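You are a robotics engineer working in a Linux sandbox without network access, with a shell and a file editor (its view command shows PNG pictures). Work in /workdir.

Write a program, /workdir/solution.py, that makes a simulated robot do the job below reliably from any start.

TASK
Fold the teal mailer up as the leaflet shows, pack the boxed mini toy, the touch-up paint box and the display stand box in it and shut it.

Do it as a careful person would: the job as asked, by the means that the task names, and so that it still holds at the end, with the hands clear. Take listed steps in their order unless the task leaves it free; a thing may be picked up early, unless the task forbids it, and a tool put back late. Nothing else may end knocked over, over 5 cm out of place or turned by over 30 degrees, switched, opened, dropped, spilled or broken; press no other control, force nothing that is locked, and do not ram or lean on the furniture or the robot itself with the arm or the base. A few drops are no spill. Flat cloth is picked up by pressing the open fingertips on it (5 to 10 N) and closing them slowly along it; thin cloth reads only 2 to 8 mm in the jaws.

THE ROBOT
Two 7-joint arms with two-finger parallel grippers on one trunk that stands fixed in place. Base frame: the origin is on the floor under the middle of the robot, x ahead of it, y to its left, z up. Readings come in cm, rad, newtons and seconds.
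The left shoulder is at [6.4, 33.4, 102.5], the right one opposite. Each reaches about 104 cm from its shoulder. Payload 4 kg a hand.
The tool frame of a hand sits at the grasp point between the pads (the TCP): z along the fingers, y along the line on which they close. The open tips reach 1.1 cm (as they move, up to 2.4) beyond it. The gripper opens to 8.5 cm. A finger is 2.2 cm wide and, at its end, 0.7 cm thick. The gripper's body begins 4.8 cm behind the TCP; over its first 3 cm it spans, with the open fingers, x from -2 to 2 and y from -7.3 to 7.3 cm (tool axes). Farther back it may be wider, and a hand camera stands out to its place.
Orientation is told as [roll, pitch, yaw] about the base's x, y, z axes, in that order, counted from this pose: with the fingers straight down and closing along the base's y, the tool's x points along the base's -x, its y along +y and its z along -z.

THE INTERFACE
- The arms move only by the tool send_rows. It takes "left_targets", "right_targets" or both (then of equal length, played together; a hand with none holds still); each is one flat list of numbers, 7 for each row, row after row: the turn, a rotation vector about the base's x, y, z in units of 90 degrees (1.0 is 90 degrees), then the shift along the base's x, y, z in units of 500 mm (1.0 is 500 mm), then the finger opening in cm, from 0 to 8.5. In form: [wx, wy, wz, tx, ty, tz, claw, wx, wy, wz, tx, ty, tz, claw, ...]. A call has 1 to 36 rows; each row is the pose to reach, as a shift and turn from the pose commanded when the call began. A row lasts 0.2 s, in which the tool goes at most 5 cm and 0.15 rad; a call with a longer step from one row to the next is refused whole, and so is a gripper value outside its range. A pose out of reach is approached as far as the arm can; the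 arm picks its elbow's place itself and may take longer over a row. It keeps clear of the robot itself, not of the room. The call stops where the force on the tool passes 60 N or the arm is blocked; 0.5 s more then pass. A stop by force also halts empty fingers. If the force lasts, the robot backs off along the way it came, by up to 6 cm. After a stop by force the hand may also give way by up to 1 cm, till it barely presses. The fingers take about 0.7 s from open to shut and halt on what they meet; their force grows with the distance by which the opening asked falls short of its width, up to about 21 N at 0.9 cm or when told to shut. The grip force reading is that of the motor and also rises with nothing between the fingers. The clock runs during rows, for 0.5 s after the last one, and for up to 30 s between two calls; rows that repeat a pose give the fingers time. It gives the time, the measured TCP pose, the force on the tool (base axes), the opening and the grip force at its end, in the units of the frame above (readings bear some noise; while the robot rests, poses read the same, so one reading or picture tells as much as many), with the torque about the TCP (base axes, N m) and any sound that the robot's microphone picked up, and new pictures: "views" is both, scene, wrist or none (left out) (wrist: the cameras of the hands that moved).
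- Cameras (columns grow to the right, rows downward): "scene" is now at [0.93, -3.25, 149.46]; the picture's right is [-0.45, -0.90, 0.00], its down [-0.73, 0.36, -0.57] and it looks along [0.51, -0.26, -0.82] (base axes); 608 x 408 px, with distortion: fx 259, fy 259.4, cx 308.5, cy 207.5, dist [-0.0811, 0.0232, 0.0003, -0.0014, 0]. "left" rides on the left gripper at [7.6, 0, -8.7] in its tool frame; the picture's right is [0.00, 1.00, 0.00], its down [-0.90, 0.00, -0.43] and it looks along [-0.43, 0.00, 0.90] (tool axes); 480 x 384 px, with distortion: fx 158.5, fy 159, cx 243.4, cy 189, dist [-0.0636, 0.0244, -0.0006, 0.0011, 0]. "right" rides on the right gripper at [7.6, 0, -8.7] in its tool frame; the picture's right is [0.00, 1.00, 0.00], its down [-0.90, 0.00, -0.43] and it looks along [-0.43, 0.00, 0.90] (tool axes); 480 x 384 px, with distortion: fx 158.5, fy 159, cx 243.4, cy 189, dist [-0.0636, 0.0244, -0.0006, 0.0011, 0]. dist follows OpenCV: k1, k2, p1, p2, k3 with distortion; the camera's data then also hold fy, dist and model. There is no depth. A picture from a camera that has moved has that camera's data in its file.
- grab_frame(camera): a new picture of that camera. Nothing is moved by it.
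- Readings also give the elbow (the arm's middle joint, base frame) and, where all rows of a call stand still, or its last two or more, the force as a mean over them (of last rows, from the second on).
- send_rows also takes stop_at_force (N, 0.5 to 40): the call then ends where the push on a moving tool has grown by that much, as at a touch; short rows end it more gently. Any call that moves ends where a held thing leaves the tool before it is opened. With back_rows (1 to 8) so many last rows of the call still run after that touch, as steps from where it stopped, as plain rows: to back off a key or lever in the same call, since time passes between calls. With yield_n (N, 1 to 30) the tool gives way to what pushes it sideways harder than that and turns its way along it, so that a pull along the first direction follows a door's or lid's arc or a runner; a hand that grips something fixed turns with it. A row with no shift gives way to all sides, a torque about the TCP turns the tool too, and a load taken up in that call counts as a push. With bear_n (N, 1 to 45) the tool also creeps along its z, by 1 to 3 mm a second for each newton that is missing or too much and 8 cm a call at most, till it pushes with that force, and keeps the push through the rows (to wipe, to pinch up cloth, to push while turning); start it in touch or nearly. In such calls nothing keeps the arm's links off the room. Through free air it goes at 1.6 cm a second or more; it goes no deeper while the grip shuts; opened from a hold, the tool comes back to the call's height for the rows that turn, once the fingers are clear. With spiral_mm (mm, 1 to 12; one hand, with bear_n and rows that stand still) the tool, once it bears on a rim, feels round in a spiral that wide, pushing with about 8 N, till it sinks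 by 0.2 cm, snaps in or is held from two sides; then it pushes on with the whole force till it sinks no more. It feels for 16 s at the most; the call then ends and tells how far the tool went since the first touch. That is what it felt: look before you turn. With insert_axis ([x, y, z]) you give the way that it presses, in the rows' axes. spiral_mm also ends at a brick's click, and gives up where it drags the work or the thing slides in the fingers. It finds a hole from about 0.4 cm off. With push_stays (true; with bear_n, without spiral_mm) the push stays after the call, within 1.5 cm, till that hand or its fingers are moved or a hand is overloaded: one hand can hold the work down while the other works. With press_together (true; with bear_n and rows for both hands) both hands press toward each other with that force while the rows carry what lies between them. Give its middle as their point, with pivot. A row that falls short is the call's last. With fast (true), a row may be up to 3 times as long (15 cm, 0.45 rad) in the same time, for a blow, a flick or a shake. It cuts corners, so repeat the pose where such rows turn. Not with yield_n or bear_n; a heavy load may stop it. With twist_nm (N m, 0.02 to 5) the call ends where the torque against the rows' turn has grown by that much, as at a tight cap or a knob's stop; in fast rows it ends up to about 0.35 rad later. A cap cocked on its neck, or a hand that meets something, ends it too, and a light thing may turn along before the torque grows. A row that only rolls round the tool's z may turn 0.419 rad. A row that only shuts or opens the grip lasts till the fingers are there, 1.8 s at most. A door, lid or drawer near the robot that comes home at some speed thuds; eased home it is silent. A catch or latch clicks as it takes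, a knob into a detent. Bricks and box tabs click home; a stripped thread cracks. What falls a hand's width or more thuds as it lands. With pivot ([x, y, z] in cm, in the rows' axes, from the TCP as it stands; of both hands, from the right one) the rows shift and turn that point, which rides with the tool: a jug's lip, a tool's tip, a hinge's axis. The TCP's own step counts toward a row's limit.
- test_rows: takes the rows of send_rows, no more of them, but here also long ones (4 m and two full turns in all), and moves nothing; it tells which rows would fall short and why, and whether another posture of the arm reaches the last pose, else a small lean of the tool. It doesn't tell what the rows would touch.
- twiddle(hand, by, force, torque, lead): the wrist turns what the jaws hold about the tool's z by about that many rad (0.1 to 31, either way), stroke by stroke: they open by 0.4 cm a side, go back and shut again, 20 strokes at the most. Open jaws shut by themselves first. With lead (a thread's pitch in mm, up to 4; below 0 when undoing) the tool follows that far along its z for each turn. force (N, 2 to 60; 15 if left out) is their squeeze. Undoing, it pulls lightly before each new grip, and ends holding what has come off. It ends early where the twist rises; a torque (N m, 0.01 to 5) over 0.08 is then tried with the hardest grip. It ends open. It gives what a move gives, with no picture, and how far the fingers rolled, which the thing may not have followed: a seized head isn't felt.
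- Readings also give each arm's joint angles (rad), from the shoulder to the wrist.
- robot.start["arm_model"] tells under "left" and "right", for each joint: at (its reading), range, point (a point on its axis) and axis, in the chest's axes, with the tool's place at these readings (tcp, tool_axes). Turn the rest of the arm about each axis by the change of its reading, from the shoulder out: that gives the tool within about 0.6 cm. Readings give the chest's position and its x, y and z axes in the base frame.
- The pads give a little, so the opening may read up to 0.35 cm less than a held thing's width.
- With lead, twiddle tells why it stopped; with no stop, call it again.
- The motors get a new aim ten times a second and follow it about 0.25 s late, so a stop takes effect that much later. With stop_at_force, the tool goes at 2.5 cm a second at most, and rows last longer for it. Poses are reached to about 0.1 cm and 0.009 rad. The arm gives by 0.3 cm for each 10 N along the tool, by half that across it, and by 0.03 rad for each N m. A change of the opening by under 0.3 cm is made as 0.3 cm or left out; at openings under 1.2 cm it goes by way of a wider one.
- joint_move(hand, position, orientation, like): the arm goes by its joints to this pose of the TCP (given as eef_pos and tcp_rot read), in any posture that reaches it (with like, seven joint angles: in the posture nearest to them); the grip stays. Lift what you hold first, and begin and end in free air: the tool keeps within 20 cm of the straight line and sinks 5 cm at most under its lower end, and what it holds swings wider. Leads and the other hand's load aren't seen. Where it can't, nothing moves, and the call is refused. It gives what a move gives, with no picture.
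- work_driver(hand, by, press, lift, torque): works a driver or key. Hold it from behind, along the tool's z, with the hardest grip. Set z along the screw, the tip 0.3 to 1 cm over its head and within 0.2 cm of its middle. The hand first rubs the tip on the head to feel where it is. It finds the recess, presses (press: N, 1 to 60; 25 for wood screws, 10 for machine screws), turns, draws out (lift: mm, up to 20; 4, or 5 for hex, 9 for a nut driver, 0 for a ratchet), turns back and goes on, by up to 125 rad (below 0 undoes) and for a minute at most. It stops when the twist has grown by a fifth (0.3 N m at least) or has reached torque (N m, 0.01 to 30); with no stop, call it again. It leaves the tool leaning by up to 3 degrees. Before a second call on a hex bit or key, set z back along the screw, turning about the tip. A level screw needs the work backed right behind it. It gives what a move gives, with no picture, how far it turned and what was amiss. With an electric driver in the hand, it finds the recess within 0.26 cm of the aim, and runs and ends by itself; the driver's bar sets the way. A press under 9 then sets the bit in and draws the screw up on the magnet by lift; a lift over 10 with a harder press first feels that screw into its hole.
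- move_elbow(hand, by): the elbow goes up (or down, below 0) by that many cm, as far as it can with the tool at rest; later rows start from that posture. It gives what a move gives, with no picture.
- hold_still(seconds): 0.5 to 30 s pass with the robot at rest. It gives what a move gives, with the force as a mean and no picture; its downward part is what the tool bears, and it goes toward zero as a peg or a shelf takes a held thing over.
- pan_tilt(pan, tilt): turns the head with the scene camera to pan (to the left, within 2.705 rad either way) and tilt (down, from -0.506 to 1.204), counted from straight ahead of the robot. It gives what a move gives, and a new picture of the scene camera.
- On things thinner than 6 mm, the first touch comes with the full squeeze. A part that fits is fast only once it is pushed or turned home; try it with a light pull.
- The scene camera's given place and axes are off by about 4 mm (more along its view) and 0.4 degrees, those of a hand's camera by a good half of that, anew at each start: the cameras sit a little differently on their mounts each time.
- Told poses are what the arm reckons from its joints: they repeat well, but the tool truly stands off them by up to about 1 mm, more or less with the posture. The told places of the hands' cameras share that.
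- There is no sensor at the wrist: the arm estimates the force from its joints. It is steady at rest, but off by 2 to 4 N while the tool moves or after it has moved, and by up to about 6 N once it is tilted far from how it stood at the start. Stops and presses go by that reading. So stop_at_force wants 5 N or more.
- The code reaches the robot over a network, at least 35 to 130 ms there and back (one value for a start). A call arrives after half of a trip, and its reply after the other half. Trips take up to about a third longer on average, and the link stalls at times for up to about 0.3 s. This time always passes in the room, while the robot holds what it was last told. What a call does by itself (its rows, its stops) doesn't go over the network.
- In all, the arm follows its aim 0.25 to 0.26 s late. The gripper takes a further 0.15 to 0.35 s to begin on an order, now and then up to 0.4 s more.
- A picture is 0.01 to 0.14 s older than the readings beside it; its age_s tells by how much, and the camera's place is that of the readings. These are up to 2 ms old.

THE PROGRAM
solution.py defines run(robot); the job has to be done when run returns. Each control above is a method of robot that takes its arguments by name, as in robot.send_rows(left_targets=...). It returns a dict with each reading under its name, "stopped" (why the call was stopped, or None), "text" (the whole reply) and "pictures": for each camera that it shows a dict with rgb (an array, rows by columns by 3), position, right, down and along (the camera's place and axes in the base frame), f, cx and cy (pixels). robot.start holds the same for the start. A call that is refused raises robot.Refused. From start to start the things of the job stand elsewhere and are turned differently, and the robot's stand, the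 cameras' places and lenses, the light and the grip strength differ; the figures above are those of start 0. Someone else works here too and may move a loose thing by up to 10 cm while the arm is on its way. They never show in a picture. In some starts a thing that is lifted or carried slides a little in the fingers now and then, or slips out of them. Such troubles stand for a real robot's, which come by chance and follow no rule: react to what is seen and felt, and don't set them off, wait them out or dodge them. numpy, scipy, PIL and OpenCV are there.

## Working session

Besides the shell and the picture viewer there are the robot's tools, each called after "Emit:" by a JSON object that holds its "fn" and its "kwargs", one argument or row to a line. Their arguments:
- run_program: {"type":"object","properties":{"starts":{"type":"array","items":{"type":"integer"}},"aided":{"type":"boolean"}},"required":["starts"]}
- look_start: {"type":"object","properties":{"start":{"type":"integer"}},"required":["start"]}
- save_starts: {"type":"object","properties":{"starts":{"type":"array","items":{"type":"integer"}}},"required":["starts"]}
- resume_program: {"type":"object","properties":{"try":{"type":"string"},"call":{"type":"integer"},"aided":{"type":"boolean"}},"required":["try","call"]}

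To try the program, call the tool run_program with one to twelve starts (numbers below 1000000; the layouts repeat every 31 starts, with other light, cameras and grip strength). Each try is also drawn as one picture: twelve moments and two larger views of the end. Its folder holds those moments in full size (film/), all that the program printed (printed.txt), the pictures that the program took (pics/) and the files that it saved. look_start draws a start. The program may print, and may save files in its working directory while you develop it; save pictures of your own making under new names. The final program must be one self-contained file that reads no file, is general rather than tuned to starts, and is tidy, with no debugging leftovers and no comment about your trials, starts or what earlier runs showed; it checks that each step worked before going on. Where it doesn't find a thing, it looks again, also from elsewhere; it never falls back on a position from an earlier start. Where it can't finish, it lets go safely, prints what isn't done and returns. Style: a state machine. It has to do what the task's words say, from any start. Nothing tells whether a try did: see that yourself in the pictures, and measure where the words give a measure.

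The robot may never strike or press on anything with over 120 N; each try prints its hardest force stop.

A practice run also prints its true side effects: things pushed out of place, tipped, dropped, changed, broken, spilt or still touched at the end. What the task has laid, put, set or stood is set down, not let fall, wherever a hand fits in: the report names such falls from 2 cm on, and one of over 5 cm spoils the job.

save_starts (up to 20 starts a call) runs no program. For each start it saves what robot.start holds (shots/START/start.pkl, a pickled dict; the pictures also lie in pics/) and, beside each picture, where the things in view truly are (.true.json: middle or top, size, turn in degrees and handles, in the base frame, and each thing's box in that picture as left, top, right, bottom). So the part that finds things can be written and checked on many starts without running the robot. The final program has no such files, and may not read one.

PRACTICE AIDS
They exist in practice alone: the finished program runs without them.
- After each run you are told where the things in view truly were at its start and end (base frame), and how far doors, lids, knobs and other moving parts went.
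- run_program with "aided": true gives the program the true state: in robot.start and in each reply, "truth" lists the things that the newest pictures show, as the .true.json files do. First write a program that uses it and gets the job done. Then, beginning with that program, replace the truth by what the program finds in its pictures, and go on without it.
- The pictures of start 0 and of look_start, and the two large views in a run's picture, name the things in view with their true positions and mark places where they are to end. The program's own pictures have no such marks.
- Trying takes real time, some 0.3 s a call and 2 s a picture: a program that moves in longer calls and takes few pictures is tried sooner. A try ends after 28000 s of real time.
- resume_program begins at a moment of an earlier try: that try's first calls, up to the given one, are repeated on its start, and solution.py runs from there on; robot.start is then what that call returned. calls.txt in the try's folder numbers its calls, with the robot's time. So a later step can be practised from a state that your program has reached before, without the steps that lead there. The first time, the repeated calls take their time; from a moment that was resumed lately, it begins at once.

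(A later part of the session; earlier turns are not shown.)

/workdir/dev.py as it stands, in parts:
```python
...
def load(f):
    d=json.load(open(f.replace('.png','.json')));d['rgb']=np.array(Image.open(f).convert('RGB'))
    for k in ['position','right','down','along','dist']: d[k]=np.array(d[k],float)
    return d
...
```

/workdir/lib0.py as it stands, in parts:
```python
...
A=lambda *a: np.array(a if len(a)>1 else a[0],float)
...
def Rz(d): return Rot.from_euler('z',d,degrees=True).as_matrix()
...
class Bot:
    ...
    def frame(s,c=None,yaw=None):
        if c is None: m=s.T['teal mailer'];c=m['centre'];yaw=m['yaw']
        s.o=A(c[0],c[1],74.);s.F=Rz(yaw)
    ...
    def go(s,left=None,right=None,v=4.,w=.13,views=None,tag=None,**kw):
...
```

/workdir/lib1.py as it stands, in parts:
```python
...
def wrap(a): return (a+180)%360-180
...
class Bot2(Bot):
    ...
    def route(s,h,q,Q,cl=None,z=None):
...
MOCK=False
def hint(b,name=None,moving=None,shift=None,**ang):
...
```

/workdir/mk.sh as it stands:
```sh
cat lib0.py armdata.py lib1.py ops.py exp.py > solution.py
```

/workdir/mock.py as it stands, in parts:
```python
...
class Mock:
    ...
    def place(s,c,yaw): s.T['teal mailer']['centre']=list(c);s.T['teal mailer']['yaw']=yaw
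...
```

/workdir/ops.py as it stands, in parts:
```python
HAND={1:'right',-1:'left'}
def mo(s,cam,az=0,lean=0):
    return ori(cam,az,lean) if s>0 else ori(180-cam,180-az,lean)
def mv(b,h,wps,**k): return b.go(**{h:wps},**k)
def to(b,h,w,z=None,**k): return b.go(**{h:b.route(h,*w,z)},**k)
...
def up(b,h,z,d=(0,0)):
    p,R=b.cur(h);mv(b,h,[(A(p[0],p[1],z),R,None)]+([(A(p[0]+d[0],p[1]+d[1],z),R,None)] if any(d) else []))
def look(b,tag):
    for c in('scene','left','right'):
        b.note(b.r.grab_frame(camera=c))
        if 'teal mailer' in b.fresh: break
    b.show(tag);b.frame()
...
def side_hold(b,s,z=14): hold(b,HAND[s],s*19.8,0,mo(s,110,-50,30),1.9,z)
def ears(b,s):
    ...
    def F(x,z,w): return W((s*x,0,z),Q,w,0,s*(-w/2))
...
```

```bash
cd /workdir && cat ops.py exp.py geo.py mock.py des.py dev.py
```

```text
HAND={1:'right',-1:'left'}
def mo(s,cam,az=0,lean=0):
    return ori(cam,az,lean) if s>0 else ori(180-cam,180-az,lean)
def mv(b,h,wps,**k): return b.go(**{h:wps},**k)
def to(b,h,w,z=None,**k): return b.go(**{h:b.route(h,*w,z)},**k)
def low(R):
    return -1.1*np.sign(R[2,0]) if abs(R[2,0])>.05 else 0
def hold(b,h,x,y,R,depth=1.6,z=12,tag='hold',z0=.8):
    to(b,h,W((x,y,z0),R,0,low(R)),z)
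    d=b.F.T@(SH[h]-b.o)-A(x,y,0);d=unit(d*A(1,1,0))
    mv(b,h,([W((x,y,.8),R,0,low(R))] if z0>.8 else [])+[W(A(x,y,.25-depth)+d*depth*.2,R,0,low(R))],v=.6,tag=tag)
def up(b,h,z,d=(0,0)):
    p,R=b.cur(h);mv(b,h,[(A(p[0],p[1],z),R,None)]+([(A(p[0]+d[0],p[1]+d[1],z),R,None)] if any(d) else []))
def look(b,tag):
    for c in('scene','left','right'):
        b.note(b.r.grab_frame(camera=c))
        if 'teal mailer' in b.fresh: break
    b.show(tag);b.frame()
def drag(b,s,d):
    h=HAND[-s];R=mo(-s,180,0,35);hint(b,'drag')
    hold(b,h,-s*4,3.5,R,.6)
    p,_=b.cur(h);mv(b,h,[(p+A(d[0],d[1],0),R,0)],v=.8);hint(b,shift=(d[0]*.77,d[1]*.77,0));up(b,h,3);look(b,'dragged')
QF=ori(90,-90,25)
def swing(b,s):
    h=HAND[s];hint(b,'swing');hold(b,HAND[-s],-s*4,10.2,mo(-s,90,0,35),1.8,3)
    def P(a,r=17.3): return W((s*5,6.15-r*cs(a),.13+r*sn(a)),QF,0,1.1)
    to(b,h,W((s*5,-14,-2.8),QF,0,1.1),8);hint(b,moving=True)
    mv(b,h,[P(-9.5,17.6),P(-3,17.4),P(5)],v=1,tag='5',views='wrist')
    mv(b,h,[P(a,17) for a in(15,30,45,60,68)],v=2,tag='68',views='both')
    b.wait(4)
    mv(b,h,[P(a,17) for a in(60,45,30,15)]+[P(15,22)],v=3,tag='rel',views='both')
    up(b,HAND[-s],8);look(b,'swung');hint(b,moving=False,back=35)
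def front(b,s):
    h=HAND[s];hint(b,'front');hold(b,HAND[-s],-s*5,3.5,mo(-s,180,0,40),1.7,8,z0=5)
    def P(r,a,x): return W((s*x,-6.15-r*cs(a)-.13*sn(a),.13+r*sn(a)-.13*cs(a)),QF,0,1.1)
    to(b,h,W((s*5,-14,-2.8),QF,0,1.1));hint(b,moving=True)
    mv(b,h,[P(5.9,-29,5),P(5.3,-10,5),P(5.2,5,5)],v=.8,tag='5',views='wrist')
    mv(b,h,[P(5.1,20,5),P(5,45,5.5),P(5,70,6.5)],v=1,tag='70',views='wrist')
    mv(b,h,[P(5,a,7) for a in (90,115,130,143)],v=1.5,tag='143',views='wrist')
    b.wait(6)
    mv(b,h,[P(5,a,7) for a in (125,105,85,65)]+[P(9,60,7)],v=2);hint(b,moving=False,front=85);up(b,HAND[-s],12,(-s*12,0));look(b,'front done')
def back(b,s):
    h=HAND[s];g=HAND[-s];hint(b,'back')
    up(b,g,12,(-s*12,0))
    hold(b,g,-s*20,0,mo(-s,110,-50,30),1.8,12)
    Q=mo(s,180,0,28)
    def P(a,x=11.7,r=14): return W((s*x,6.15+r*cs(a)+.9*sn(a),r*sn(a)-.2*cs(a)),Q,0,1.1)
    to(b,h,P(22,17),18);hint(b,moving=True)
    mv(b,h,[P(a) for a in (22,35,50,65,80,95)],v=2.5,tag='95',views='wrist')
    mv(b,h,[P(a) for a in (110,125,135,145)],v=2.5,tag='145',views='both')
    b.wait(6);mv(b,h,[P(a) for a in (130,115,100,85,70)]+[P(70,18)],v=3,tag='rel',views='wrist')
    hint(b,moving=False,back=85);up(b,g,12);look(b,'back done')
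def side_hold(b,s,z=14): hold(b,HAND[s],s*19.8,0,mo(s,110,-50,30),1.9,z)
def ears(b,s):
    h=HAND[s];n='R' if s>0 else 'L';hint(b,'ears'+n,front=80,back=85)
    for t,Q,nm in((1,mo(s,135,-30,45),'back'),(-1,mo(s,180,0,5),'front')):
        y=6.45 if t>0 else 6.7
        def P(f,r=4.2): return (A(s*(9+r*cs(f)),t*(y-r*sn(f)),2.8),Q,0)
        if t>0: to(b,h,P(-20,9.5),14)
        else: to(b,h,P(-35,5),9)
        hint(b,moving=True)
        mv(b,h,[P(-27,5.3),P(0,4.7),P(20,4.4),P(45)],v=1.2,tag=nm+'45',views='wrist')
        mv(b,h,[P(f) for f in(70,95,115,135)],v=1.5,tag=nm+'135',views='both');b.wait(5)
        mv(b,h,[P(f) for f in(115,95,70,45)]+[P(30,7)],v=2,tag='rel',views='both');hint(b,moving=False,**{nm+'ear'+n:85})
    up(b,h,14)
def side(b,s):
    h=HAND[s];n='R' if s>0 else 'L';hint(b,'side'+n);V=mo(s,180)
    def S(a,o): r=13.22-o;return W((s*(9.3+r*cs(a)),0,r*sn(a)-.03+min(a,5)*.03),V,0,1.1)
    w=S(0,-.8);to(b,h,(w[0]+A(0,0,1),V,0),14);mv(b,h,[w],v=1);hint(b,moving=True)
    mv(b,h,[S(0,.5)],v=.8,tag='push')
    mv(b,h,[S(a,.5) for a in(5,10,20)],v=1.2,tag='20',views='wrist')
    mv(b,h,[S(a,.5) for a in(30,40,50,60)],v=1.5,tag='60',views='wrist')
    b.wait(2);mv(b,h,[S(60,-2)],v=1.5,tag='rel',views='wrist')
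def roll(b,s):
    h=HAND[s];n='R' if s>0 else 'L';hint(b,'roll'+n,moving=True)
    Q=Ry(s*10)@ori(90,-90,22)
    def F(x,z,w): return W((s*x,0,z),Q,w,0,s*(-w/2))
    def P(a): return F(9.3+11.3*cs(a)+1.1*sn(a),11.3*sn(a)-.2*cs(a),7)
    def C(a,w=None):
        x=9+4.8*cs(a)+(.125+.7*(a<180))*sn(a);z=6.4+4.8*sn(a)-.15*cs(a)
        return F(x,z,min(7,max(.9,9.5-x+min(1.6,(270-a)/40))) if w is None else w)
    p,R=b.cur(h);mv(b,h,[(A(s*25,0,p[2]),R,0)])
    to(b,h,F(23.5,4,7));mv(b,h,[P(a) for a in(20,35,50,65,80,92)],v=2,tag='92',views='both')
    mv(b,h,[C(a) for a in(105,120,135)],v=1.2,tag='135',views='both')
    mv(b,h,[C(a) for a in(150,165,180)],v=1.2,tag='180',views='both')
    mv(b,h,[C(a) for a in(195,210,225,240)],v=1.2,tag='240',views='both')
    Q=ori(90,-90,22)
    mv(b,h,[C(255),W((s*8.98,0,1.6),Q,1.5)],v=1.2,tag='265',views='both')
    mv(b,h,[W((s*8.98,0,1.6),Q,0)],tag='pinch',views='both')
    mv(b,h,[W((s*8.98,0,1.6),Q,3)]);up(b,h,10);hint(b,moving=False,**{'outer'+n:90,'top'+n:90,'inner'+n:90});look(b,'rolled')
def run(robot):
    b=Bot2(robot)
    if MOCK: robot.place((48.6,1.3,74),-62);b.frame();b.go(left=b.route('left',(-19,12,12.5),mo(-1,180,0,28),0,25),right=b.route('right',(19.6,0,12),mo(1,110,-50,30),0,25))
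    else: b.F=np.eye(3);b.o=A(0,0,74);look(b,'start')
    side_hold(b,-1);ears(b,1)
    up(b,'left',14);look(b,'x')
    side_hold(b,1);ears(b,-1)
    side(b,-1);roll(b,-1)
def rrect(x0,x1,y0,y1): return [(x0,y0),(x1,y0),(x1,y1),(x0,y1)]
# name: parent, hinge point, outward direction, outline (flat blank)
def panels():
    P={'base':(None,None,None,rrect(-9.3,9.3,-6.15,6.15)),
       'front':('base',(0,-6.15),(0,-1),rrect(-9,9,-12.4,-6.15)),
       'back':('base',(0,6.15),(0,1),rrect(-9,9,6.15,12.4)),
       'lid':('back',(0,12.4),(0,1),rrect(-8.2,8.2,12.4,24.3)),
       'flap':('lid',(0,24.3),(0,1),[(-7.7,24.3),(7.7,24.3),(7.7,28.5),(7.2,29.5),(6.2,29.9),(-6.2,29.9),(-7.2,29.5),(-7.7,28.5)])}
    for s,n in((-1,'L'),(1,'R')):
        m=lambda o:[(s*x,y) for x,y in o]
        for t,w in((-1,'front'),(1,'back')):
            P[w+'ear'+n]=(w,(s*9,0),(s,0),m([(9,t*6.45),(14.7,t*6.45),(14.7,t*10.75),(12,t*12.25),(9,t*12.25)]))
        P['outer'+n]=('base',(s*9.3,0),(s,0),m(rrect(9.3,15.65,-6.15,6.15)))
        P['top'+n]=('outer'+n,(s*15.65,0),(s,0),m(rrect(15.65,16.3,-5.9,5.9)))
        P['inner'+n]=('top'+n,(s*16.3,0),(s,0),m([(16.3,-5.8),(22.52,-5.6),(22.52,5.6),(16.3,5.8)]))
        P['wing'+n]=('lid',(s*8.2,0),(s,0),m([(8.2+d,12.4+t) for t,d in[(.1,0),(.7,1.7),(2,3.3),(3.7,4.6),(5.5,5.4),(9.2,5.4),(11.1,0)]]))
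    return P
PANELS=panels()
def pose_panels(ang):
    T={}
    for n,(par,p,d,o) in PANELS.items():
        if par is None:
            T[n]=(np.eye(3),np.zeros(3));continue
        R,t=T[par];p=A(p[0],p[1],.125);E=Rot.from_rotvec(np.radians(ang.get(n,0))*A(d[1],-d[0],0)).as_matrix()
        T[n]=(R@E,t+R@(p-E@p))
    return T
def _fill(o,st=.6):
    o=A(o);pts=[]
    for a,b in zip(o,np.roll(o,-1,0)):
        n=int(np.linalg.norm(b-a)/.4)+1;pts+=[a+(b-a)*i/n for i in range(n)]
    c=o.astype(np.float32)
    for x in np.arange(o[:,0].min(),o[:,0].max(),st):
        for y in np.arange(o[:,1].min(),o[:,1].max(),st):
            if cv2.pointPolygonTest(c,(float(x),float(y)),False)>0: pts.append((x,y))
    return np.c_[A(pts),np.full(len(pts),.125)]
FILL={n:_fill(v[3]) for n,v in PANELS.items()}
def card_points(ang):
    T=pose_panels(ang);return {n:FILL[n]@T[n][0].T+T[n][1] for n in T}
def hand_boxes(w):
    h=w/2;palm=7.2-1.3*(w/8.5)**2;B=[]
    for s in(-1,1):
        for nm,x,y0,y1,u0,u1 in[('tip',1.1,h,h+.7,0,.7),('fin',1.1,h,h+1.3,.7,4),('k1',2,h,min(7.3,h+3.3),4,5.6),('k2',2,h*.6,min(7.3,max(h+3.3,4.9)),5.6,7.2)]:
            B.append((nm,-x,x,min(s*y0,s*y1),max(s*y0,s*y1),u0,u1))
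    k=6.3+min(1,h/3)
    B+=[('palm',-2,2,-3.7,3.7,palm,9),('k3',-2,2,-k,k,7.2,11),('body',-3.75,3.75,-4.2,4.2,9,15),('block',-6,-3,-2.5,2.5,10,15),('cam',3,9.5,-2.3,2.3,10,14),('vis',0,8,-4.5,4.5,15,19.5),('wrist',-4.5,4.5,-4.5,4.5,15,33)]
    b=A([x[1:] for x in B]);lo=np.c_[b[:,0],b[:,2],-b[:,5]];hi=np.c_[b[:,1],b[:,3],-b[:,4]]
    return [x[0] for x in B],(lo+hi)/2,(hi-lo)/2
def hand_dist(p,R,w,pts):
    nm,c,e=hand_boxes(w);q=np.abs(((pts-p)@R)[:,None]-c)-e
    d=np.linalg.norm(np.maximum(q,0),axis=2)+np.minimum(q.max(2),0)
    return nm,d.min(0)
_G=A([(a,b,c) for a in(-1,0,1) for b in(-1,0,1) for c in(-1,-.5,0,.5,1)])
def hand_points(p,R,w):
    nm,c,e=hand_boxes(w);return (c[:,None]+e[:,None]*_G).reshape(-1,3)@R.T+p
def card_clear(p,R,w,ang,skip=('tip','fin')):
    out=[]
    for n,pts in card_points(ang).items():
        nm,d=hand_dist(p,R,w,pts);out+=[(x,a,n) for x,a in zip(d,nm) if a not in skip]
    P=hand_points(p,R,w).reshape(-1,len(_G),3);out+=[(x,a,'table') for x,a in zip(P[:,:,2].min(1),hand_boxes(w)[0]) if a not in skip and a!='tip']
    return min(out)
import sys,pickle,json,numpy as np
src=open('solution.py').read();G={};exec(src,G);exec(open('geo.py').read(),G)
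globals().update({k:G[k] for k in 'A Rot rot rpy Arm tip hand_dist hand_points card_clear Rz'.split()})
def seg(a,b,n=10): return a+(b-a)*np.linspace(0,1,n)[:,None]
class Mock:
    class Refused(Exception): pass
    def __init__(s,n):
        st=pickle.load(open(f'shots/{n}/start.pkl','rb'));T={}
        for c in ['scene','left','right']:
            for t in json.load(open(f'shots/{n}/pics/000_{c}.true.json'))['things']: T[t['name']]=t
        s.T=T;st['truth']=list(T.values());s.start=st;s.s=dict(st);s.arm={h:Arm(st,h) for h in('left','right')};s.n=0;s.ang={};s.name=''
        s.cmd={h:(A(st[h+'_eef_pos']),rot(st[h+'_tcp_rot'])) for h in s.arm}
    def place(s,c,yaw): s.T['teal mailer']['centre']=list(c);s.T['teal mailer']['yaw']=yaw
    def set(s,h,p,R,q0):
        q,e=s.arm[h].ik(p,R,q0);s.cmd[h]=(p,R)
        w=[]
        if e>5e-3: w.append(f'err {e:.3f}')
        if np.abs(q-q0).max()>3: w.append('wrap')
        if np.abs(q[[0,2,4,6]]).max()>3.0: w.append('lim')
        s.s[h+'_joint angles']=list(q.round(3));s.s[h+'_eef_pos']=list(p);s.s[h+'_tcp_rot']=list(rpy(R));return w,q
    def hand(s,h):
        p,R=s.cmd[h];w=s.s[h+'_gripper_width'];return p+R[:,2]*tip(min(w,8.5)),R,w
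    def links(s,h):
        P=s.arm[h].fk(A(s.s[h+'_joint angles']))[2];return np.vstack([seg(P[1],P[3]),seg(P[3],P[5])])
    def gap(s):
        l,r=s.hand('left'),s.hand('right');a,b=s.links('left'),s.links('right')
        nm,d=hand_dist(*l,hand_points(*r))
        return min((d.min(),'hands '+nm[d.argmin()]),(hand_dist(*l,b)[1].min()-5.5,'lhand-rarm'),(hand_dist(*r,a)[1].min()-5.5,'rhand-larm'),(np.linalg.norm(a[:,None]-b,axis=2).min()-11,'arms'))
    def send_rows(s,**k):
        s.n+=1;c0=dict(s.cmd);told=set();g=(9,);cc=(9,)
        rows={h:A(k[h+'_targets']).reshape(-1,7) for h in s.arm if k.get(h+'_targets') is not None}
        m=s.T['teal mailer'];F=Rz(m['yaw']);o=A(m['centre'][0],m['centre'][1],74)
        for i in range(len(next(iter(rows.values())))):
            for h,r in rows.items():
                p,R=c0[h];x=r[i]
                w,q=s.set(h,p+x[3:6]*50,Rot.from_rotvec(x[:3]*np.pi/2).as_matrix()@R,A(s.s[h+'_joint angles']));s.s[h+'_gripper_width']=x[6]
                if w and h not in told: print('MOCK',s.name,'call',s.n,h,'row',i,w,q.round(2));told.add(h)
                if s.ang is not None and not s.moving:
                    p,R,w=s.hand(h);cc=min(cc,card_clear(F.T@(p-o),F.T@R,w,s.ang)+(h,i))
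            g=min(g,s.gap()+(i,))
        if g[0]<1.5: print('MOCK',s.name,'call',s.n,'gap %.1f'%g[0],g[1:])
        if cc[0]<.3 and cc[2]!='table': print('MOCK',s.name,'call',s.n,'card %.1f'%cc[0],cc[1:])
        return dict(s.s)
    moving=False
    def joint_move(s,hand,position,orientation,like=None):
        s.n+=1;w,q=s.set(hand,A(position),rot(orientation),A(like if like else s.s[hand+'_joint angles']))
        if w: print('MOCK jm',hand,w,q.round(2))
        return dict(s.s)
    def __getattr__(s,n): return lambda **k: dict(s.s)
G['Bot'].show=lambda s,t:None
G['MOCK']=True
G['run'](Mock(int(sys.argv[1])))
exec(open('lib0.py').read());exec(open('lib1.py').read());exec(open('geo.py').read());exec(open('ops.py').read())
import itertools
def cloud(ang,skip=()):
    return np.vstack([v for k,v in card_points(ang).items() if k not in skip])
def clr(w,pts,skip=()):
    p,R,c=w;near=pts[np.linalg.norm(pts-(p-R[:,2]*10),axis=1)<22]
    nm,d=hand_dist(p,R,c,near);P=hand_points(p,R,c).reshape(len(nm),-1,3)[:,:,2].min(1)
    return min([(x,a) for x,a in zip(d,nm) if a not in skip]+[(x,a+'-table') for x,a in zip(P,nm) if a not in('tip','fin')])
def hh(a,b): return hand_dist(*a,hand_points(*b))[1].min()
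import numpy as np, cv2, json, glob, pickle
from PIL import Image
def load(f):
    d=json.load(open(f.replace('.png','.json')));d['rgb']=np.array(Image.open(f).convert('RGB'))
    for k in ['position','right','down','along','dist']: d[k]=np.array(d[k],float)
    return d
def project(p,P):
    P=np.asarray(P,float)-p['position'];z=P@p['along'];z=np.where(z<1e-3,1e-3,z)
    x=P@p['right']/z;y=P@p['down']/z;k1,k2,p1,p2,k3=p['dist'];r=x*x+y*y
    g=1+k1*r+k2*r*r+k3*r**3
    return np.stack([p['f']*(x*g+2*p1*x*y+p2*(r+2*x*x))+p['cx'],p['fy']*(y*g+p1*(r+2*y*y)+2*p2*x*y)+p['cy']],-1)
def ortho(p,c,yaw,xr,yr,z,s):
    a=np.radians(yaw);X=np.array([np.cos(a),np.sin(a),0]);Y=np.array([-np.sin(a),np.cos(a),0])
    xs=np.arange(xr[0],xr[1],1/s);ys=np.arange(yr[1],yr[0],-1/s)
    P=np.array([c[0],c[1],z])+xs[None,:,None]*X+ys[:,None,None]*Y
    uv=project(p,P).astype(np.float32)
    return cv2.remap(p['rgb'],uv[...,0],uv[...,1],cv2.INTER_CUBIC)
def grid(im,xr,yr,s,step=2):
    im=im.copy()
    for x in range(int(xr[0]),int(xr[1])):
        if x%step==0:
            u=int(round((x-xr[0])*s));im[::4,u]=(255,0,0);cv2.putText(im,str(x),(u+2,12),0,.4,(255,255,0))
    for y in range(int(yr[0])+1,int(yr[1])):
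        if y%step==0:
            v=int(round((yr[1]-y)*s));im[v,::4]=(255,0,0);cv2.putText(im,str(y),(2,v-2),0,.4,(255,255,0))
    return im
def sheet(fs,out,cols=3,scale=1):
    ims=[Image.open(f).convert('RGB') if isinstance(f,str) else Image.fromarray(f) for f in fs]
    ims=[i.resize((int(i.width*scale),int(i.height*scale)),Image.LANCZOS) for i in ims]
    w=max(i.width for i in ims);h=max(i.height for i in ims)
    W=Image.new('RGB',(w*cols,h*((len(ims)+cols-1)//cols)))
    from PIL import ImageDraw
    for k,i in enumerate(ims):
        if isinstance(fs[k],str): ImageDraw.Draw(i).text((3,3),fs[k].split('/')[-1],fill=(255,255,0))
        W.paste(i,(w*(k%cols),h*(k//cols)))
    W.save(out)
```

View /workdir/start0/pics/000_scene.png

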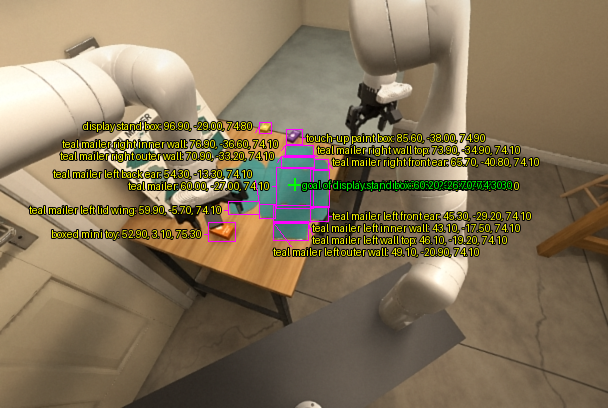

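```bash
cd /workdir && ls runs/ && ls runs/025_start21 runs/025_start21/pics | head -80 && cat runs/025_start21/printed.txt | tail -30; ls tmp | head -80
```

```text
003_start3
004_start3
005_start3
006_start3
007_start3
008_start3
009_start3
010_start3
011_start3
012_start3
013_start3
014_start3
015_start3
016_start3
017_start3
018_start21
019_start21
020_start21
021_start21
021_start8
022_start21
022_start8
023_start21
024_start21
025_start21
runs/025_start21:
calls.txt
film
film.png
pics
printed.txt
solution.py

runs/025_start21/pics:
000_left.json
000_left.png
000_right.json
000_right.png
000_scene.json
000_scene.png
006_scene.json
006_scene.png
012_right.json
012_right.png
013_right.json
013_right.png
013_scene.json
013_scene.png
015_right.json
015_right.png
015_scene.json
015_scene.png
017_scene.json
017_scene.png
022_right.json
022_right.png
023_right.json
023_right.png
025_right.json
025_right.png
030_scene.json
030_scene.png
036_left.json
036_left.png
038_left.json
038_left.png
038_scene.json
038_scene.png
041_left.json
041_left.png
044_scene.json
044_scene.png
[6.4] hold: l(-3.08 3.46 0.81)F(-2 -1 9)w0.0 r(21.76 -13.84 23.08)F(0 0 0)w8.5   | M[0.  0.  0.1] yaw-72.0 t0
[10.3] dragged: l(-5.92 -5.75 3.03)F(0 1 1)w0.0 r(21.76 -13.82 23.07)F(-0 0 1)w8.5   | M[-1.9 -7.2  0.2] yaw-68.0 t0
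[15.7] hold: l(-3.95 10.14 0.31)F(-4 -3 34)w0.0 r(23.13 -8.36 23.09)F(0 0 0)w8.5   | M[0.  0.1 0.2] yaw-68.0 t0
[24.9] 5: l(-3.94 10.15 0.31)F(-4 -3 34)w0.0 r(5.00 -12.15 1.20)F(0 -2 -1)w0.0  BW=10 FW=3 LOW=2 ROW=1 | M[0.  0.1 1.2] yaw-68.0 t10
[28.9] 68: l(-3.93 10.18 0.32)F(-3 -2 35)w0.0 r(4.97 -1.32 15.40)F(-0 -2 -1)w0.0  BW=66 FW=5 LOW=2 ROW=2 | M[0.  3.8 5.8] yaw-67.0 t66
[36.0] rel: l(-3.93 10.16 0.32)F(-3 -2 35)w0.0 r(5.01 -16.13 5.34)F(1 -1 0)w0.0  BW=31 FW=1 LOW=2 | M[0.1 0.9 3.4] yaw-68.0 t31
[37.2] swung: l(-4.31 9.92 8.04)F(-1 1 1)w0.0 r(5.04 -16.05 5.29)F(1 -1 0)w0.0  BW=31 FW=1 LOW=1 ROW=1 | M[-0.4  0.7  3.3] yaw-68.0 t31
[44.4] hold: l(-4.23 3.46 0.90)F(-2 0 36)w0.0 r(5.40 -16.77 5.31)F(1 -1 0)w0.0  BW=30 FW=1 | M[ 0.  -1.   0.1] yaw-68.0 t0
[49.2] 5: l(-4.24 3.56 1.04)F(-3 1 39)w0.0 r(5.10 -12.52 -0.10)F(1 -3 -4)w0.0  BW=30 FW=13 LOW=1 ROW=1 | M[ 0.1 -0.8  0.7] yaw-67.0 t6
[51.4] 70: l(-4.15 3.67 1.03)F(-2 2 38)w0.0 r(6.51 -9.21 4.16)F(-1 -3 -4)w0.0  BW=29 FW=61 LOW=1 ROW=1 | M[ 0.3 -0.6  0.6] yaw-66.0 t4
[53.2] 143: l(-4.10 3.89 0.92)F(-0 4 34)w0.0 r(6.80 -3.26 3.02)F(-1 -3 3)w0.0  BW=29 FW=134 | M[0.7 0.1 0.1] yaw-62.0 t0
[64.3] front done: l(-16.43 3.28 11.99)F(-1 -1 2)w0.0 r(6.95 -11.76 7.41)F(0 -0 -0)w0.0  FW=78 LFE=-0 RFE=-0 | M[ 0.5 -0.2  0.2] yaw-62.0 t0
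[70.2] hold: l(-16.45 5.17 12.03)F(-2 1 1)w0.0 r(19.70 0.82 0.70)F(-0 -8 32)w0.0  LFE=-0 RFE=-0 | M[0.  0.  0.2] yaw-62.0 t0
[76.0] 95: l(-12.68 5.79 13.46)F(0 4 1)w0.0 r(19.70 0.82 0.70)F(-0 -8 32)w0.0  LLW=12 LOW=-1 RBE=-1 RFE=-0 RIW=2 ROW=2 RWT=2 | M[0.  0.1 1.4] yaw-62.0 t5
[78.3] 145: l(-12.72 -4.80 7.75)F(0 3 4)w0.0 r(19.70 0.82 0.70)F(-0 -8 32)w0.0  LBE=-1 LFE=-0 LLW=16 RBE=-2 RFE=-0 | M[0.  0.  0.2] yaw-62.0 t0
[88.9] rel: l(-18.95 11.83 12.54)F(-0 -2 2)w0.0 r(19.71 0.83 0.70)F(-0 -8 32)w0.0  LBE=-1 LLW=5 RBE=-1 RFE=-0 | M[0.  0.  0.2] yaw-62.0 t0
[90.5] back done: l(-18.91 11.86 12.51)F(-0 -2 1)w0.0 r(19.64 0.53 12.04)F(1 -1 -0)w0.0  LBE=-1 LLW=5 RBE=-1 RFE=-0 | M[0.  0.  0.1] yaw-62.0 t0
a.png
b.png
m0.png
m1.png
m2.png
m3.png
```

View /workdir/runs/025_start21/film.png

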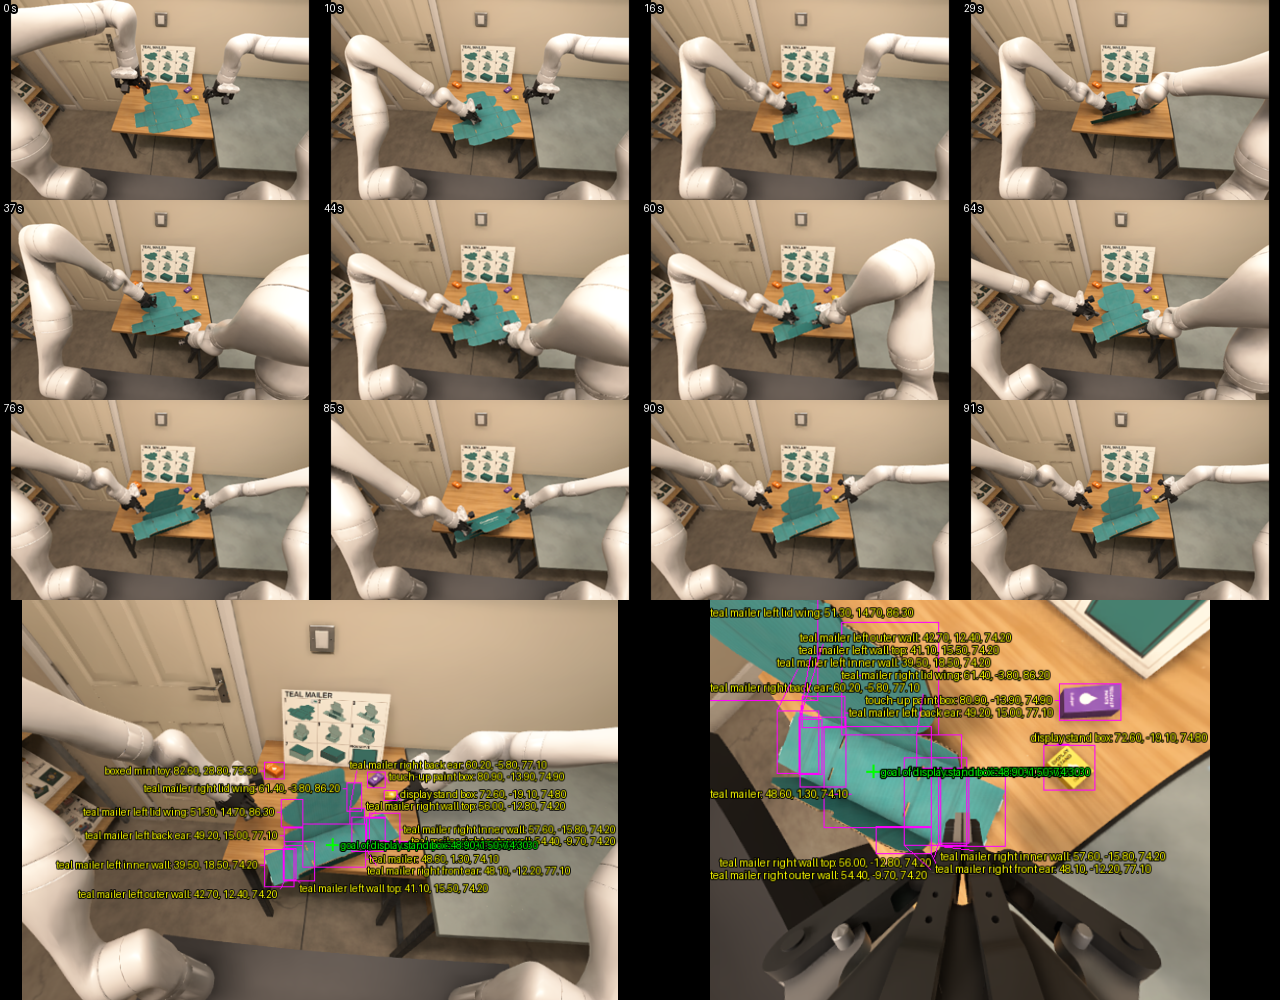

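```bash
cd /workdir && cat runs/025_start21/calls.txt | cut -c1-150 | tail -12; python3 -c "
import json
for n in range(31):
    T={}
    for c in ['scene','left','right']:
        for t in json.load(open(f'shots/{n}/pics/000_{c}.true.json'))['things']: T[t['name']]=t
    import numpy as np
    m=T['teal mailer'];c=np.array(m['centre'][:2]);a=np.radians(m['yaw']);F=np.array([[np.cos(a),-np.sin(a)],[np.sin(a),np.cos(a)]])
    o=f'{n:2d} M {c} {m[\"yaw\"]:5.0f} |'
    for k in ['boxed mini toy','touch-up paint box','display stand box']:
        if k in T:
            p=np.array(T[k]['centre'][:2]);o+=f' {k[:3]} {p.round(0)} m{(F.T@(p-c)).round(0)}'
    print(o)
"
```

```text
23 64.3 s send_rows
24 64.4 s grab_frame
25 66.3 s send_rows
26 68.7 s send_rows
27 70.2 s send_rows
28 72.8 s send_rows
29 76.0 s send_rows
30 78.3 s send_rows
31 84.9 s hold_still
32 88.9 s send_rows
33 90.5 s send_rows
34 90.6 s grab_frame
 0 M [ 60. -27.]   -29 | box [53.  3.] m[-21.  23.] tou [ 86. -38.] m[28.  3.] dis [ 97. -29.] m[33. 16.]
 1 M [53.7  1. ]   -31 | box [57. 35.] m[-15.  30.] tou [81.  4.] m[22. 16.] dis [86. -5.] m[31. 12.]
 2 M [58.3 -6.7]   -53 | box [56. 24.] m[-26.  16.] tou [ 82. -24.] m[28.  9.] dis [ 92. -12.] m[24. 24.]
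 3 M [55.7 -9.2]   -52 | box [49. 18.] m[-26.  12.] tou [89. -7.] m[19. 28.] dis [ 80. -20.] m[23. 13.]
 4 M [53.2 -8.2]   -42 | box [55. 23.] m[-20.  25.] tou [ 89. -17.] m[32. 17.] dis [ 73. -29.] m[29. -2.]
 5 M [ 57.5 -13.7]   -84 | box [67. 13.] m[-25.  12.] tou [ 87. -26.] m[15. 28.] dis [ 96. -22.] m[12. 38.]
 6 M [ 60.9 -17.1]   -38 | box [54. 12.] m[-24.  19.] tou [ 96. -21.] m[30. 19.] dis [ 93. -14.] m[23. 23.]
 7 M [ 59.1 -10.2]   -62 | box [61. 15.] m[-21.  13.] tou [ 80. -30.] m[28.  9.] dis [ 97. -12.] m[19. 33.]
 8 M [55.3 -8.6]   -75 | box [58. 24.] m[-31.  11.] tou [ 90. -12.] m[12. 33.] dis [94. -1.] m[ 2. 40.]
 9 M [51.8 -0.6]   -40 | box [47. 25.] m[-20.  17.] tou [76. -6.] m[21. 11.] dis [ 78. -16.] m[30.  5.]
10 M [54.9  7.8]  -102 | box [79. 29.] m[-26.  19.] tou [ 67. -20.] m[25. 18.] dis [ 78. -20.] m[22. 28.]
11 M [ 44.8 -46.8]  -102 | box [ 63. -27.] m[-23.  14.] tou [ 55. -70.] m[21. 15.] dis [ 78. -66.] m[12. 37.]
12 M [ 36.9 -50.2]   -80 | box [ 63. -28.] m[-18.  30.] tou [ 57. -71.] m[24. 16.] dis [ 72. -72.] m[28. 31.]
13 M [56.8 -7.8]   -44 | box [54. 30.] m[-29.  25.] tou [80. -8.] m[17. 16.] dis [ 92. -13.] m[29. 21.]
14 M [ 55.2 -14.5]   -49 | box [59. 21.] m[-24.  27.] tou [ 90. -13.] m[22. 27.] dis [ 83. -25.] m[26. 14.]
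15 M [53.   2.7]   -53 | box [58. 33.] m[-21.  22.] tou [ 93. -11.] m[35. 24.] dis [ 82. -12.] m[30. 14.]
16 M [56.4 -2.1]   -21 | box [63. 36.] m[-7. 38.] tou [ 95. -15.] m[41.  2.] dis [ 86. -12.] m[31.  1.]
17 M [53.4 -2.9]   -40 | box [52. 32.] m[-24.  26.] tou [86.  4.] m[21. 26.] dis [89. -4.] m[28. 22.]
18 M [58.9 -0.2]   -26 | box [48. 26.] m[-21.  19.] tou [86.  7.] m[21. 18.] dis [82.  0.] m[20. 11.]
19 M [51.7 31.3]   -16 | box [39. 53.] m[-18.  18.] tou [79. 40.] m[24. 16.] dis [82. 63.] m[21. 39.]
20 M [54.6  9.4]   -81 | box [80. 30.] m[-17.  28.] tou [ 82. -15.] m[28. 23.] dis [ 67. -26.] m[37.  7.]
21 M [55.5  1.6]   -72 | box [83. 29.] m[-17.  34.] tou [ 81. -14.] m[23. 19.] dis [ 73. -19.] m[25. 10.]
22 M [51.9  4.5]   -50 | box [51. 28.] m[-19.  14.] tou [74. -0.] m[18. 14.] dis [80. -7.] m[27. 14.]
23 M [ 53.5 -14.4]   -63 | box [58. 13.] m[-22.  16.] tou [ 88. -14.] m[15. 31.] dis [ 76. -30.] m[24. 14.]
24 M [ 57.7 -19. ]   -34 | box [62. 16.] m[-15.  31.] tou [ 90. -18.] m[27. 19.] dis [ 92. -32.] m[36.  8.]
25 M [ 56.3 -13. ]   -40 | box [58. 28.] m[-25.  33.] tou [ 88. -15.] m[25. 18.] dis [86. -6.] m[19. 24.]
26 M [ 56. -17.]   -29 | box [42.  6.] m[-24.  13.] tou [ 87. -10.] m[23. 21.] dis [ 90. -28.] m[35.  7.]
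27 M [53.8  3.1]   -54 | box [54. 30.] m[-22.  15.] tou [91. -1.] m[25. 28.] dis [ 74. -22.] m[32.  1.]
28 M [53.3 -9.3]   -54 | box [50. 18.] m[-24.  13.] tou [88. -5.] m[17. 30.] dis [ 74. -19.] m[19. 11.]
29 M [52.  -2.3]   -49 | box [55. 26.] m[-20.  21.] tou [83. -4.] m[22. 22.] dis [ 78. -17.] m[28. 10.]
30 M [54.6 -2.5]   -35 | box [56. 30.] m[-17.  27.] tou [ 77. -25.] m[31. -6.] dis [80. -7.] m[24. 11.]
```

```bash
cd /workdir && cat >> ops.py <<'EOF'
def stage(b,s,c,yaw,x=4.5,cam=180):
    h=HAND[s];hint(b,'stage',moving=True);Q=mo(s,cam)
    to(b,h,(A(s*x,-7,8.5),Q,4),14);mv(b,h,[(A(s*x,-6.7,3.3),Q,4)],v=2);mv(b,h,[(A(s*x,-6.25,3.3),Q,0)]);mv(b,h,[(A(s*x,-6.25,3.3),Q,0)]*3,tag='grip')
    d=b.F.T@(A(c[0],c[1],74)-b.o);da=wrap(yaw-np.degrees(np.arctan2(b.F[1,0],b.F[0,0])))
    mv(b,h,[(d*t+Rz(da*t)@A(s*x,-6.25,3.3+.2*(t<1)),Rz(da*t)@Q,0) for t in(.01,.25,.5,.75,.99,1)],v=2,w=.08,tag='moved')
    hint(b,shift=(d[0],d[1],da));b.frame(c,yaw)
    mv(b,h,[(A(s*x,-6.6,3.3),Q,3.5)]);up(b,h,12);hint(b,moving=False)
EOF
cat > exp.py <<'EOF'
def run(robot):
    b=Bot2(robot)
    if MOCK: robot.place((48.6,1.3,74),-62);b.frame();b.go(left=b.route('left',(-19,12,12.5),mo(-1,180,0,28),0,25),right=b.route('right',(19.6,0,12),mo(1,110,-50,30),0,25));hint(b,front=80,back=85)
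    else: b.F=np.eye(3);b.o=A(0,0,74);look(b,'start')
    to(b,'left',(A(-26,12,16),mo(-1,110,-50,20),0))
    stage(b,1,(56,0),-88);up(b,'right',14,(16,0));look(b,'staged')
    side_hold(b,-1);ears(b,1)
    up(b,'left',14);look(b,'x')
    side_hold(b,1);ears(b,-1);look(b,'x')
EOF
sh mk.sh; python3 mock.py 21
```

```text
(no output)
```

Emit:
{"fn": "resume_program", "kwargs": {
  "try": "runs/025_start21",
  "call": 33,
  "aided": true
}}

```text
start 21: the program ran to its end; ended at 186 s after 40 calls; force stops 0; side effects: mailer right inner is still touched; picture: runs/026_start21/film.png
truly, at the start (base frame, cm): teal mailer middle [55.5, 1.6, 74.1], turned -72.0 degrees; boxed mini toy middle [82.6, 28.8, 75.3], turned -33.0 degrees; teal mailer inside top [55.9, 1.7, 74.3], turned -72.0 degrees; touch-up paint box middle [80.9, -13.9, 74.9], turned -131.0 degrees; display stand box middle [72.6, -19.1, 74.8], turned 2.0 degrees; teal mailer right front ear middle [50.4, -12.4, 74.1], turned to -0.0 degrees (shut 90.0, open 0.0); teal mailer right inner wall middle [61.4, -16.9, 74.1], turned to 0.0 degrees (shut 90.0, open 0.0); teal mailer right wall top middle [60.4, -13.6, 74.1], turned to 0.0 degrees (shut 90.0, open 0.0); teal mailer right outer wall middle [59.3, -10.3, 74.1], turned to 0.0 degrees (shut 90.0, open 0.0); teal mailer front wall middle [46.7, -1.2, 74.1], turned to 0.0 degrees (shut 90.0, open 0.0); teal mailer left front ear middle [43.2, 10.0, 74.1], turned to -0.0 degrees (shut 90.0, open 0.0); teal mailer left inner wall middle [49.6, 20.1, 74.1], turned to 0.0 degrees (shut 90.0, open 0.0); teal mailer right back ear middle [67.8, -6.8, 74.1], turned to 0.0 degrees (shut 90.0, open 0.0); teal mailer left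 wall top middle [50.6, 16.8, 74.1], turned to 0.0 degrees (shut 90.0, open 0.0); teal mailer left outer wall middle [51.7, 13.5, 74.1], turned to 0.0 degrees (shut 90.0, open 0.0); teal mailer left back ear middle [60.7, 15.6, 74.1], turned to 0.0 degrees (shut 90.0, open 0.0)
truly, at the end (base frame, cm): teal mailer middle [55.7, 0.0, 74.2], turned -88.0 degrees; boxed mini toy middle [82.6, 28.8, 75.3], turned -33.0 degrees; teal mailer inside top [56.1, 0.1, 74.3], turned -88.0 degrees; touch-up paint box middle [80.9, -13.9, 74.9], turned -131.0 degrees; display stand box middle [72.6, -19.1, 74.8], turned 2.0 degrees; teal mailer right inner wall middle [56.5, -19.4, 74.1], turned to 0.2 degrees (shut 90.0, open 0.0); teal mailer right wall top middle [56.4, -15.9, 74.1], turned to -0.2 degrees (shut 90.0, open 0.0); teal mailer right outer wall middle [56.2, -12.4, 74.1], turned to -0.0 degrees (shut 90.0, open 0.0); teal mailer right back ear middle [60.6, -9.1, 77.9], turned to 82.1 degrees (shut 90.0, open 0.0); teal mailer right front ear middle [51.6, -9.3, 77.9], turned to 87.3 degrees (shut 90.0, open 0.0); teal mailer left front ear middle [50.8, 9.0, 77.9], turned to 85.8 degrees (shut 90.0, open 0.0); teal mailer left lid wing middle [64.9, 11.0, 86.0], turned to 5.2 degrees (shut 90.0, open 0.0); teal mailer left back ear middle [59.8, 9.6, 77.9], turned to 81.8 degrees (shut 90.0, open 0.0); teal mailer left wall top middle [55.0, 16.0, 74.2], turned to -0.1 degrees (shut 90.0, open 0.0); teal mailer right lid wing middle [66.1, -10.1, 86.0], turned to 0.0 degrees (shut 90.0, open 0.0); teal mailer left outer wall middle [55.2, 12.5, 74.2], turned to 0.0 degrees (shut 90.0, open 0.0)
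truly, parts that move: teal mailer right front ear turns from 90 (shut) to 0 (open) degrees: -0 at the start, -0.5 to 149.1 on the way, 87.3 at the end; teal mailer right inner wall turns from 90 (shut) to 0 (open) degrees: 0 at the start, 0 to 1.5 on the way, 0.2 at the end; teal mailer right wall top turns from 90 (shut) to 0 (open) degrees: 0 at the start, -0.2 to 1.8 on the way, -0.2 at the end; teal mailer right outer wall turns from 90 (shut) to 0 (open) degrees: 0 at the start, 0 to 2.1 on the way, -0 at the end; teal mailer front wall turns from 90 (shut) to 0 (open) degrees: 0 at the start, 0 to 134.4 on the way, 71.7 at the end; teal mailer left front ear turns from 90 (shut) to 0 (open) degrees: -0 at the start, -0.5 to 147.2 on the way, 85.8 at the end; teal mailer left inner wall turns from 90 (shut) to 0 (open) degrees: 0 at the start, 0 to 0.1 on the way, 0.1 at the end; teal mailer right back ear turns from 90 (shut) to 0 (open) degrees: 0 at the start, -2.6 to 140.8 on the way, 82.1 at the end
2] yaw-88.0 t0
[108.4] staged: l(-30.21 -7.94 15.98)F(0 0 2)w0.0 r(20.53 -6.59 13.92)F(0 -0 -0)w3.5  FW=78 LFE=-0 LID=1 RBE=-1 RFE=-0 | M[-0.  -0.3  0.1] yaw-88.0 t0
[113.2] hold: l(-19.54 0.85 0.68)F(-2 -5 33)w0.0 r(20.55 -6.32 13.95)F(-0 -1 -1)w3.5  LBE=-1 LFE=-0 LLW=5 RFE=-0 | M[0.  0.  0.2] yaw-88.0 t0
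[119.0] back45: l(-19.55 0.85 0.68)F(-2 -5 33)w0.0 r(12.04 3.50 2.78)F(1 0 0)w0.0  LBE=-1 LFE=-0 RBE=58 RFE=-0 | M[0.  0.  0.2] yaw-88.0 t0
[121.7] back135: l(-19.55 0.85 0.68)F(-2 -5 33)w0.0 r(6.08 3.48 2.74)F(1 -1 0)w0.0  BW=73 LBE=-1 LFE=-0 RBE=141 RFE=-0 | M[0.  0.  0.2] yaw-88.0 t0
[129.2] rel: l(-19.54 0.85 0.68)F(-2 -5 33)w0.0 r(15.13 2.98 2.70)F(-1 -0 0)w0.0  LBE=-1 LFE=-0 RBE=82 RFE=-0 | M[0.  0.  0.2] yaw-88.0 t0
[135.4] front45: l(-19.54 0.85 0.68)F(-2 -5 33)w0.0 r(12.00 -3.72 2.72)F(1 -2 1)w0.0  FW=90 LBE=-1 LFE=-0 RBE=82 RFE=59 | M[0.  0.  0.2] yaw-88.0 t0
[138.0] front135: l(-19.54 0.85 0.68)F(-2 -5 33)w0.0 r(6.05 -3.75 2.71)F(0 1 1)w0.0  BW=72 FW=70 LBE=-1 LFE=-0 RBE=82 RFE=149 | M[0.  0.  0.1] yaw-88.0 t0
[145.6] rel: l(-19.54 0.86 0.68)F(-2 -4 33)w0.0 r(15.12 -3.19 2.72)F(1 -1 0)w0.0  LBE=-1 LFE=-0 RBE=82 RFE=87 | M[0.  0.  0.2] yaw-88.0 t0
[149.0] x: l(-19.67 0.53 13.99)F(-1 0 2)w0.0 r(15.09 -3.19 13.85)F(1 -1 0)w0.0  LBE=-1 LFE=-0 LLW=5 RBE=82 RFE=87 | M[0.  0.  0.2] yaw-88.0 t0
[155.4] hold: l(-19.69 0.47 14.04)F(-1 -0 3)w0.0 r(19.54 0.85 0.68)F(3 -8 33)w0.0  LBE=-1 LFE=-0 LLW=5 RBE=82 RFE=87 | M[0.  0.  0.1] yaw-88.0 t0
[160.3] back45: l(-12.01 3.38 2.83)F(-3 2 2)w0.0 r(19.54 0.85 0.68)F(3 -8 33)w0.0  LBE=56 LFE=-0 LLW=5 RBE=82 RFE=87 | M[0.  0.  0.2] yaw-88.0 t0
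[162.2] back135: l(-6.00 3.35 2.87)F(-3 2 3)w0.0 r(19.53 0.86 0.68)F(3 -8 33)w0.0  BW=74 LBE=142 LFE=-0 LLW=5 RBE=82 RFE=87 | M[0.  0.  0.1] yaw-88.0 t0
[169.7] rel: l(-15.04 2.86 2.86)F(0 2 -1)w0.0 r(19.53 0.86 0.68)F(3 -8 33)w0.0  LBE=82 LFE=-0 LLW=5 RBE=82 RFE=87 | M[0.  0.  0.2] yaw-88.0 t0
[175.2] front45: l(-11.96 -3.83 2.84)F(-2 -3 2)w0.0 r(19.53 0.86 0.68)F(3 -7 33)w0.0  FW=91 LBE=82 LFE=60 RBE=82 RFE=87 | M[0.  0.  0.2] yaw-88.0 t0
[177.0] front135: l(-6.05 -3.76 2.91)F(-3 0 0)w0.0 r(19.53 0.87 0.68)F(3 -7 32)w0.0  BW=72 FW=73 LBE=82 LFE=147 RBE=82 RFE=87 | M[0.  0.  0.2] yaw-88.0 t0
[184.5] rel: l(-15.14 -3.31 2.89)F(-1 1 1)w0.0 r(19.53 0.87 0.68)F(3 -7 33)w0.0  LBE=82 LFE=86 LLW=5 RBE=82 RFE=87 | M[0.  0.  0.2] yaw-88.0 t0
[185.7] x: l(-15.07 -3.24 14.06)F(-0 0 0)w0.0 r(19.53 0.87 0.68)F(3 -7 32)w0.0  LBE=82 LFE=86 LLW=5 RBE=82 RFE=87 | M[0.  0.  0.2] yaw-88.0 t0
```

```bash
cd /workdir
tail -8 runs/026_start21/calls.txt; ls runs/026_start21/pics | grep png | tail -12
```

```text
66 169.7 s send_rows
67 172.9 s send_rows
68 175.2 s send_rows
69 177.0 s send_rows
70 182.7 s hold_still
71 184.5 s send_rows
72 185.7 s send_rows
73 185.8 s grab_frame
077_scene.png
082_left.png
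083_left.png
083_scene.png
085_left.png
085_scene.png
087_left.png
088_left.png
088_scene.png
090_left.png
090_scene.png
092_scene.png
```

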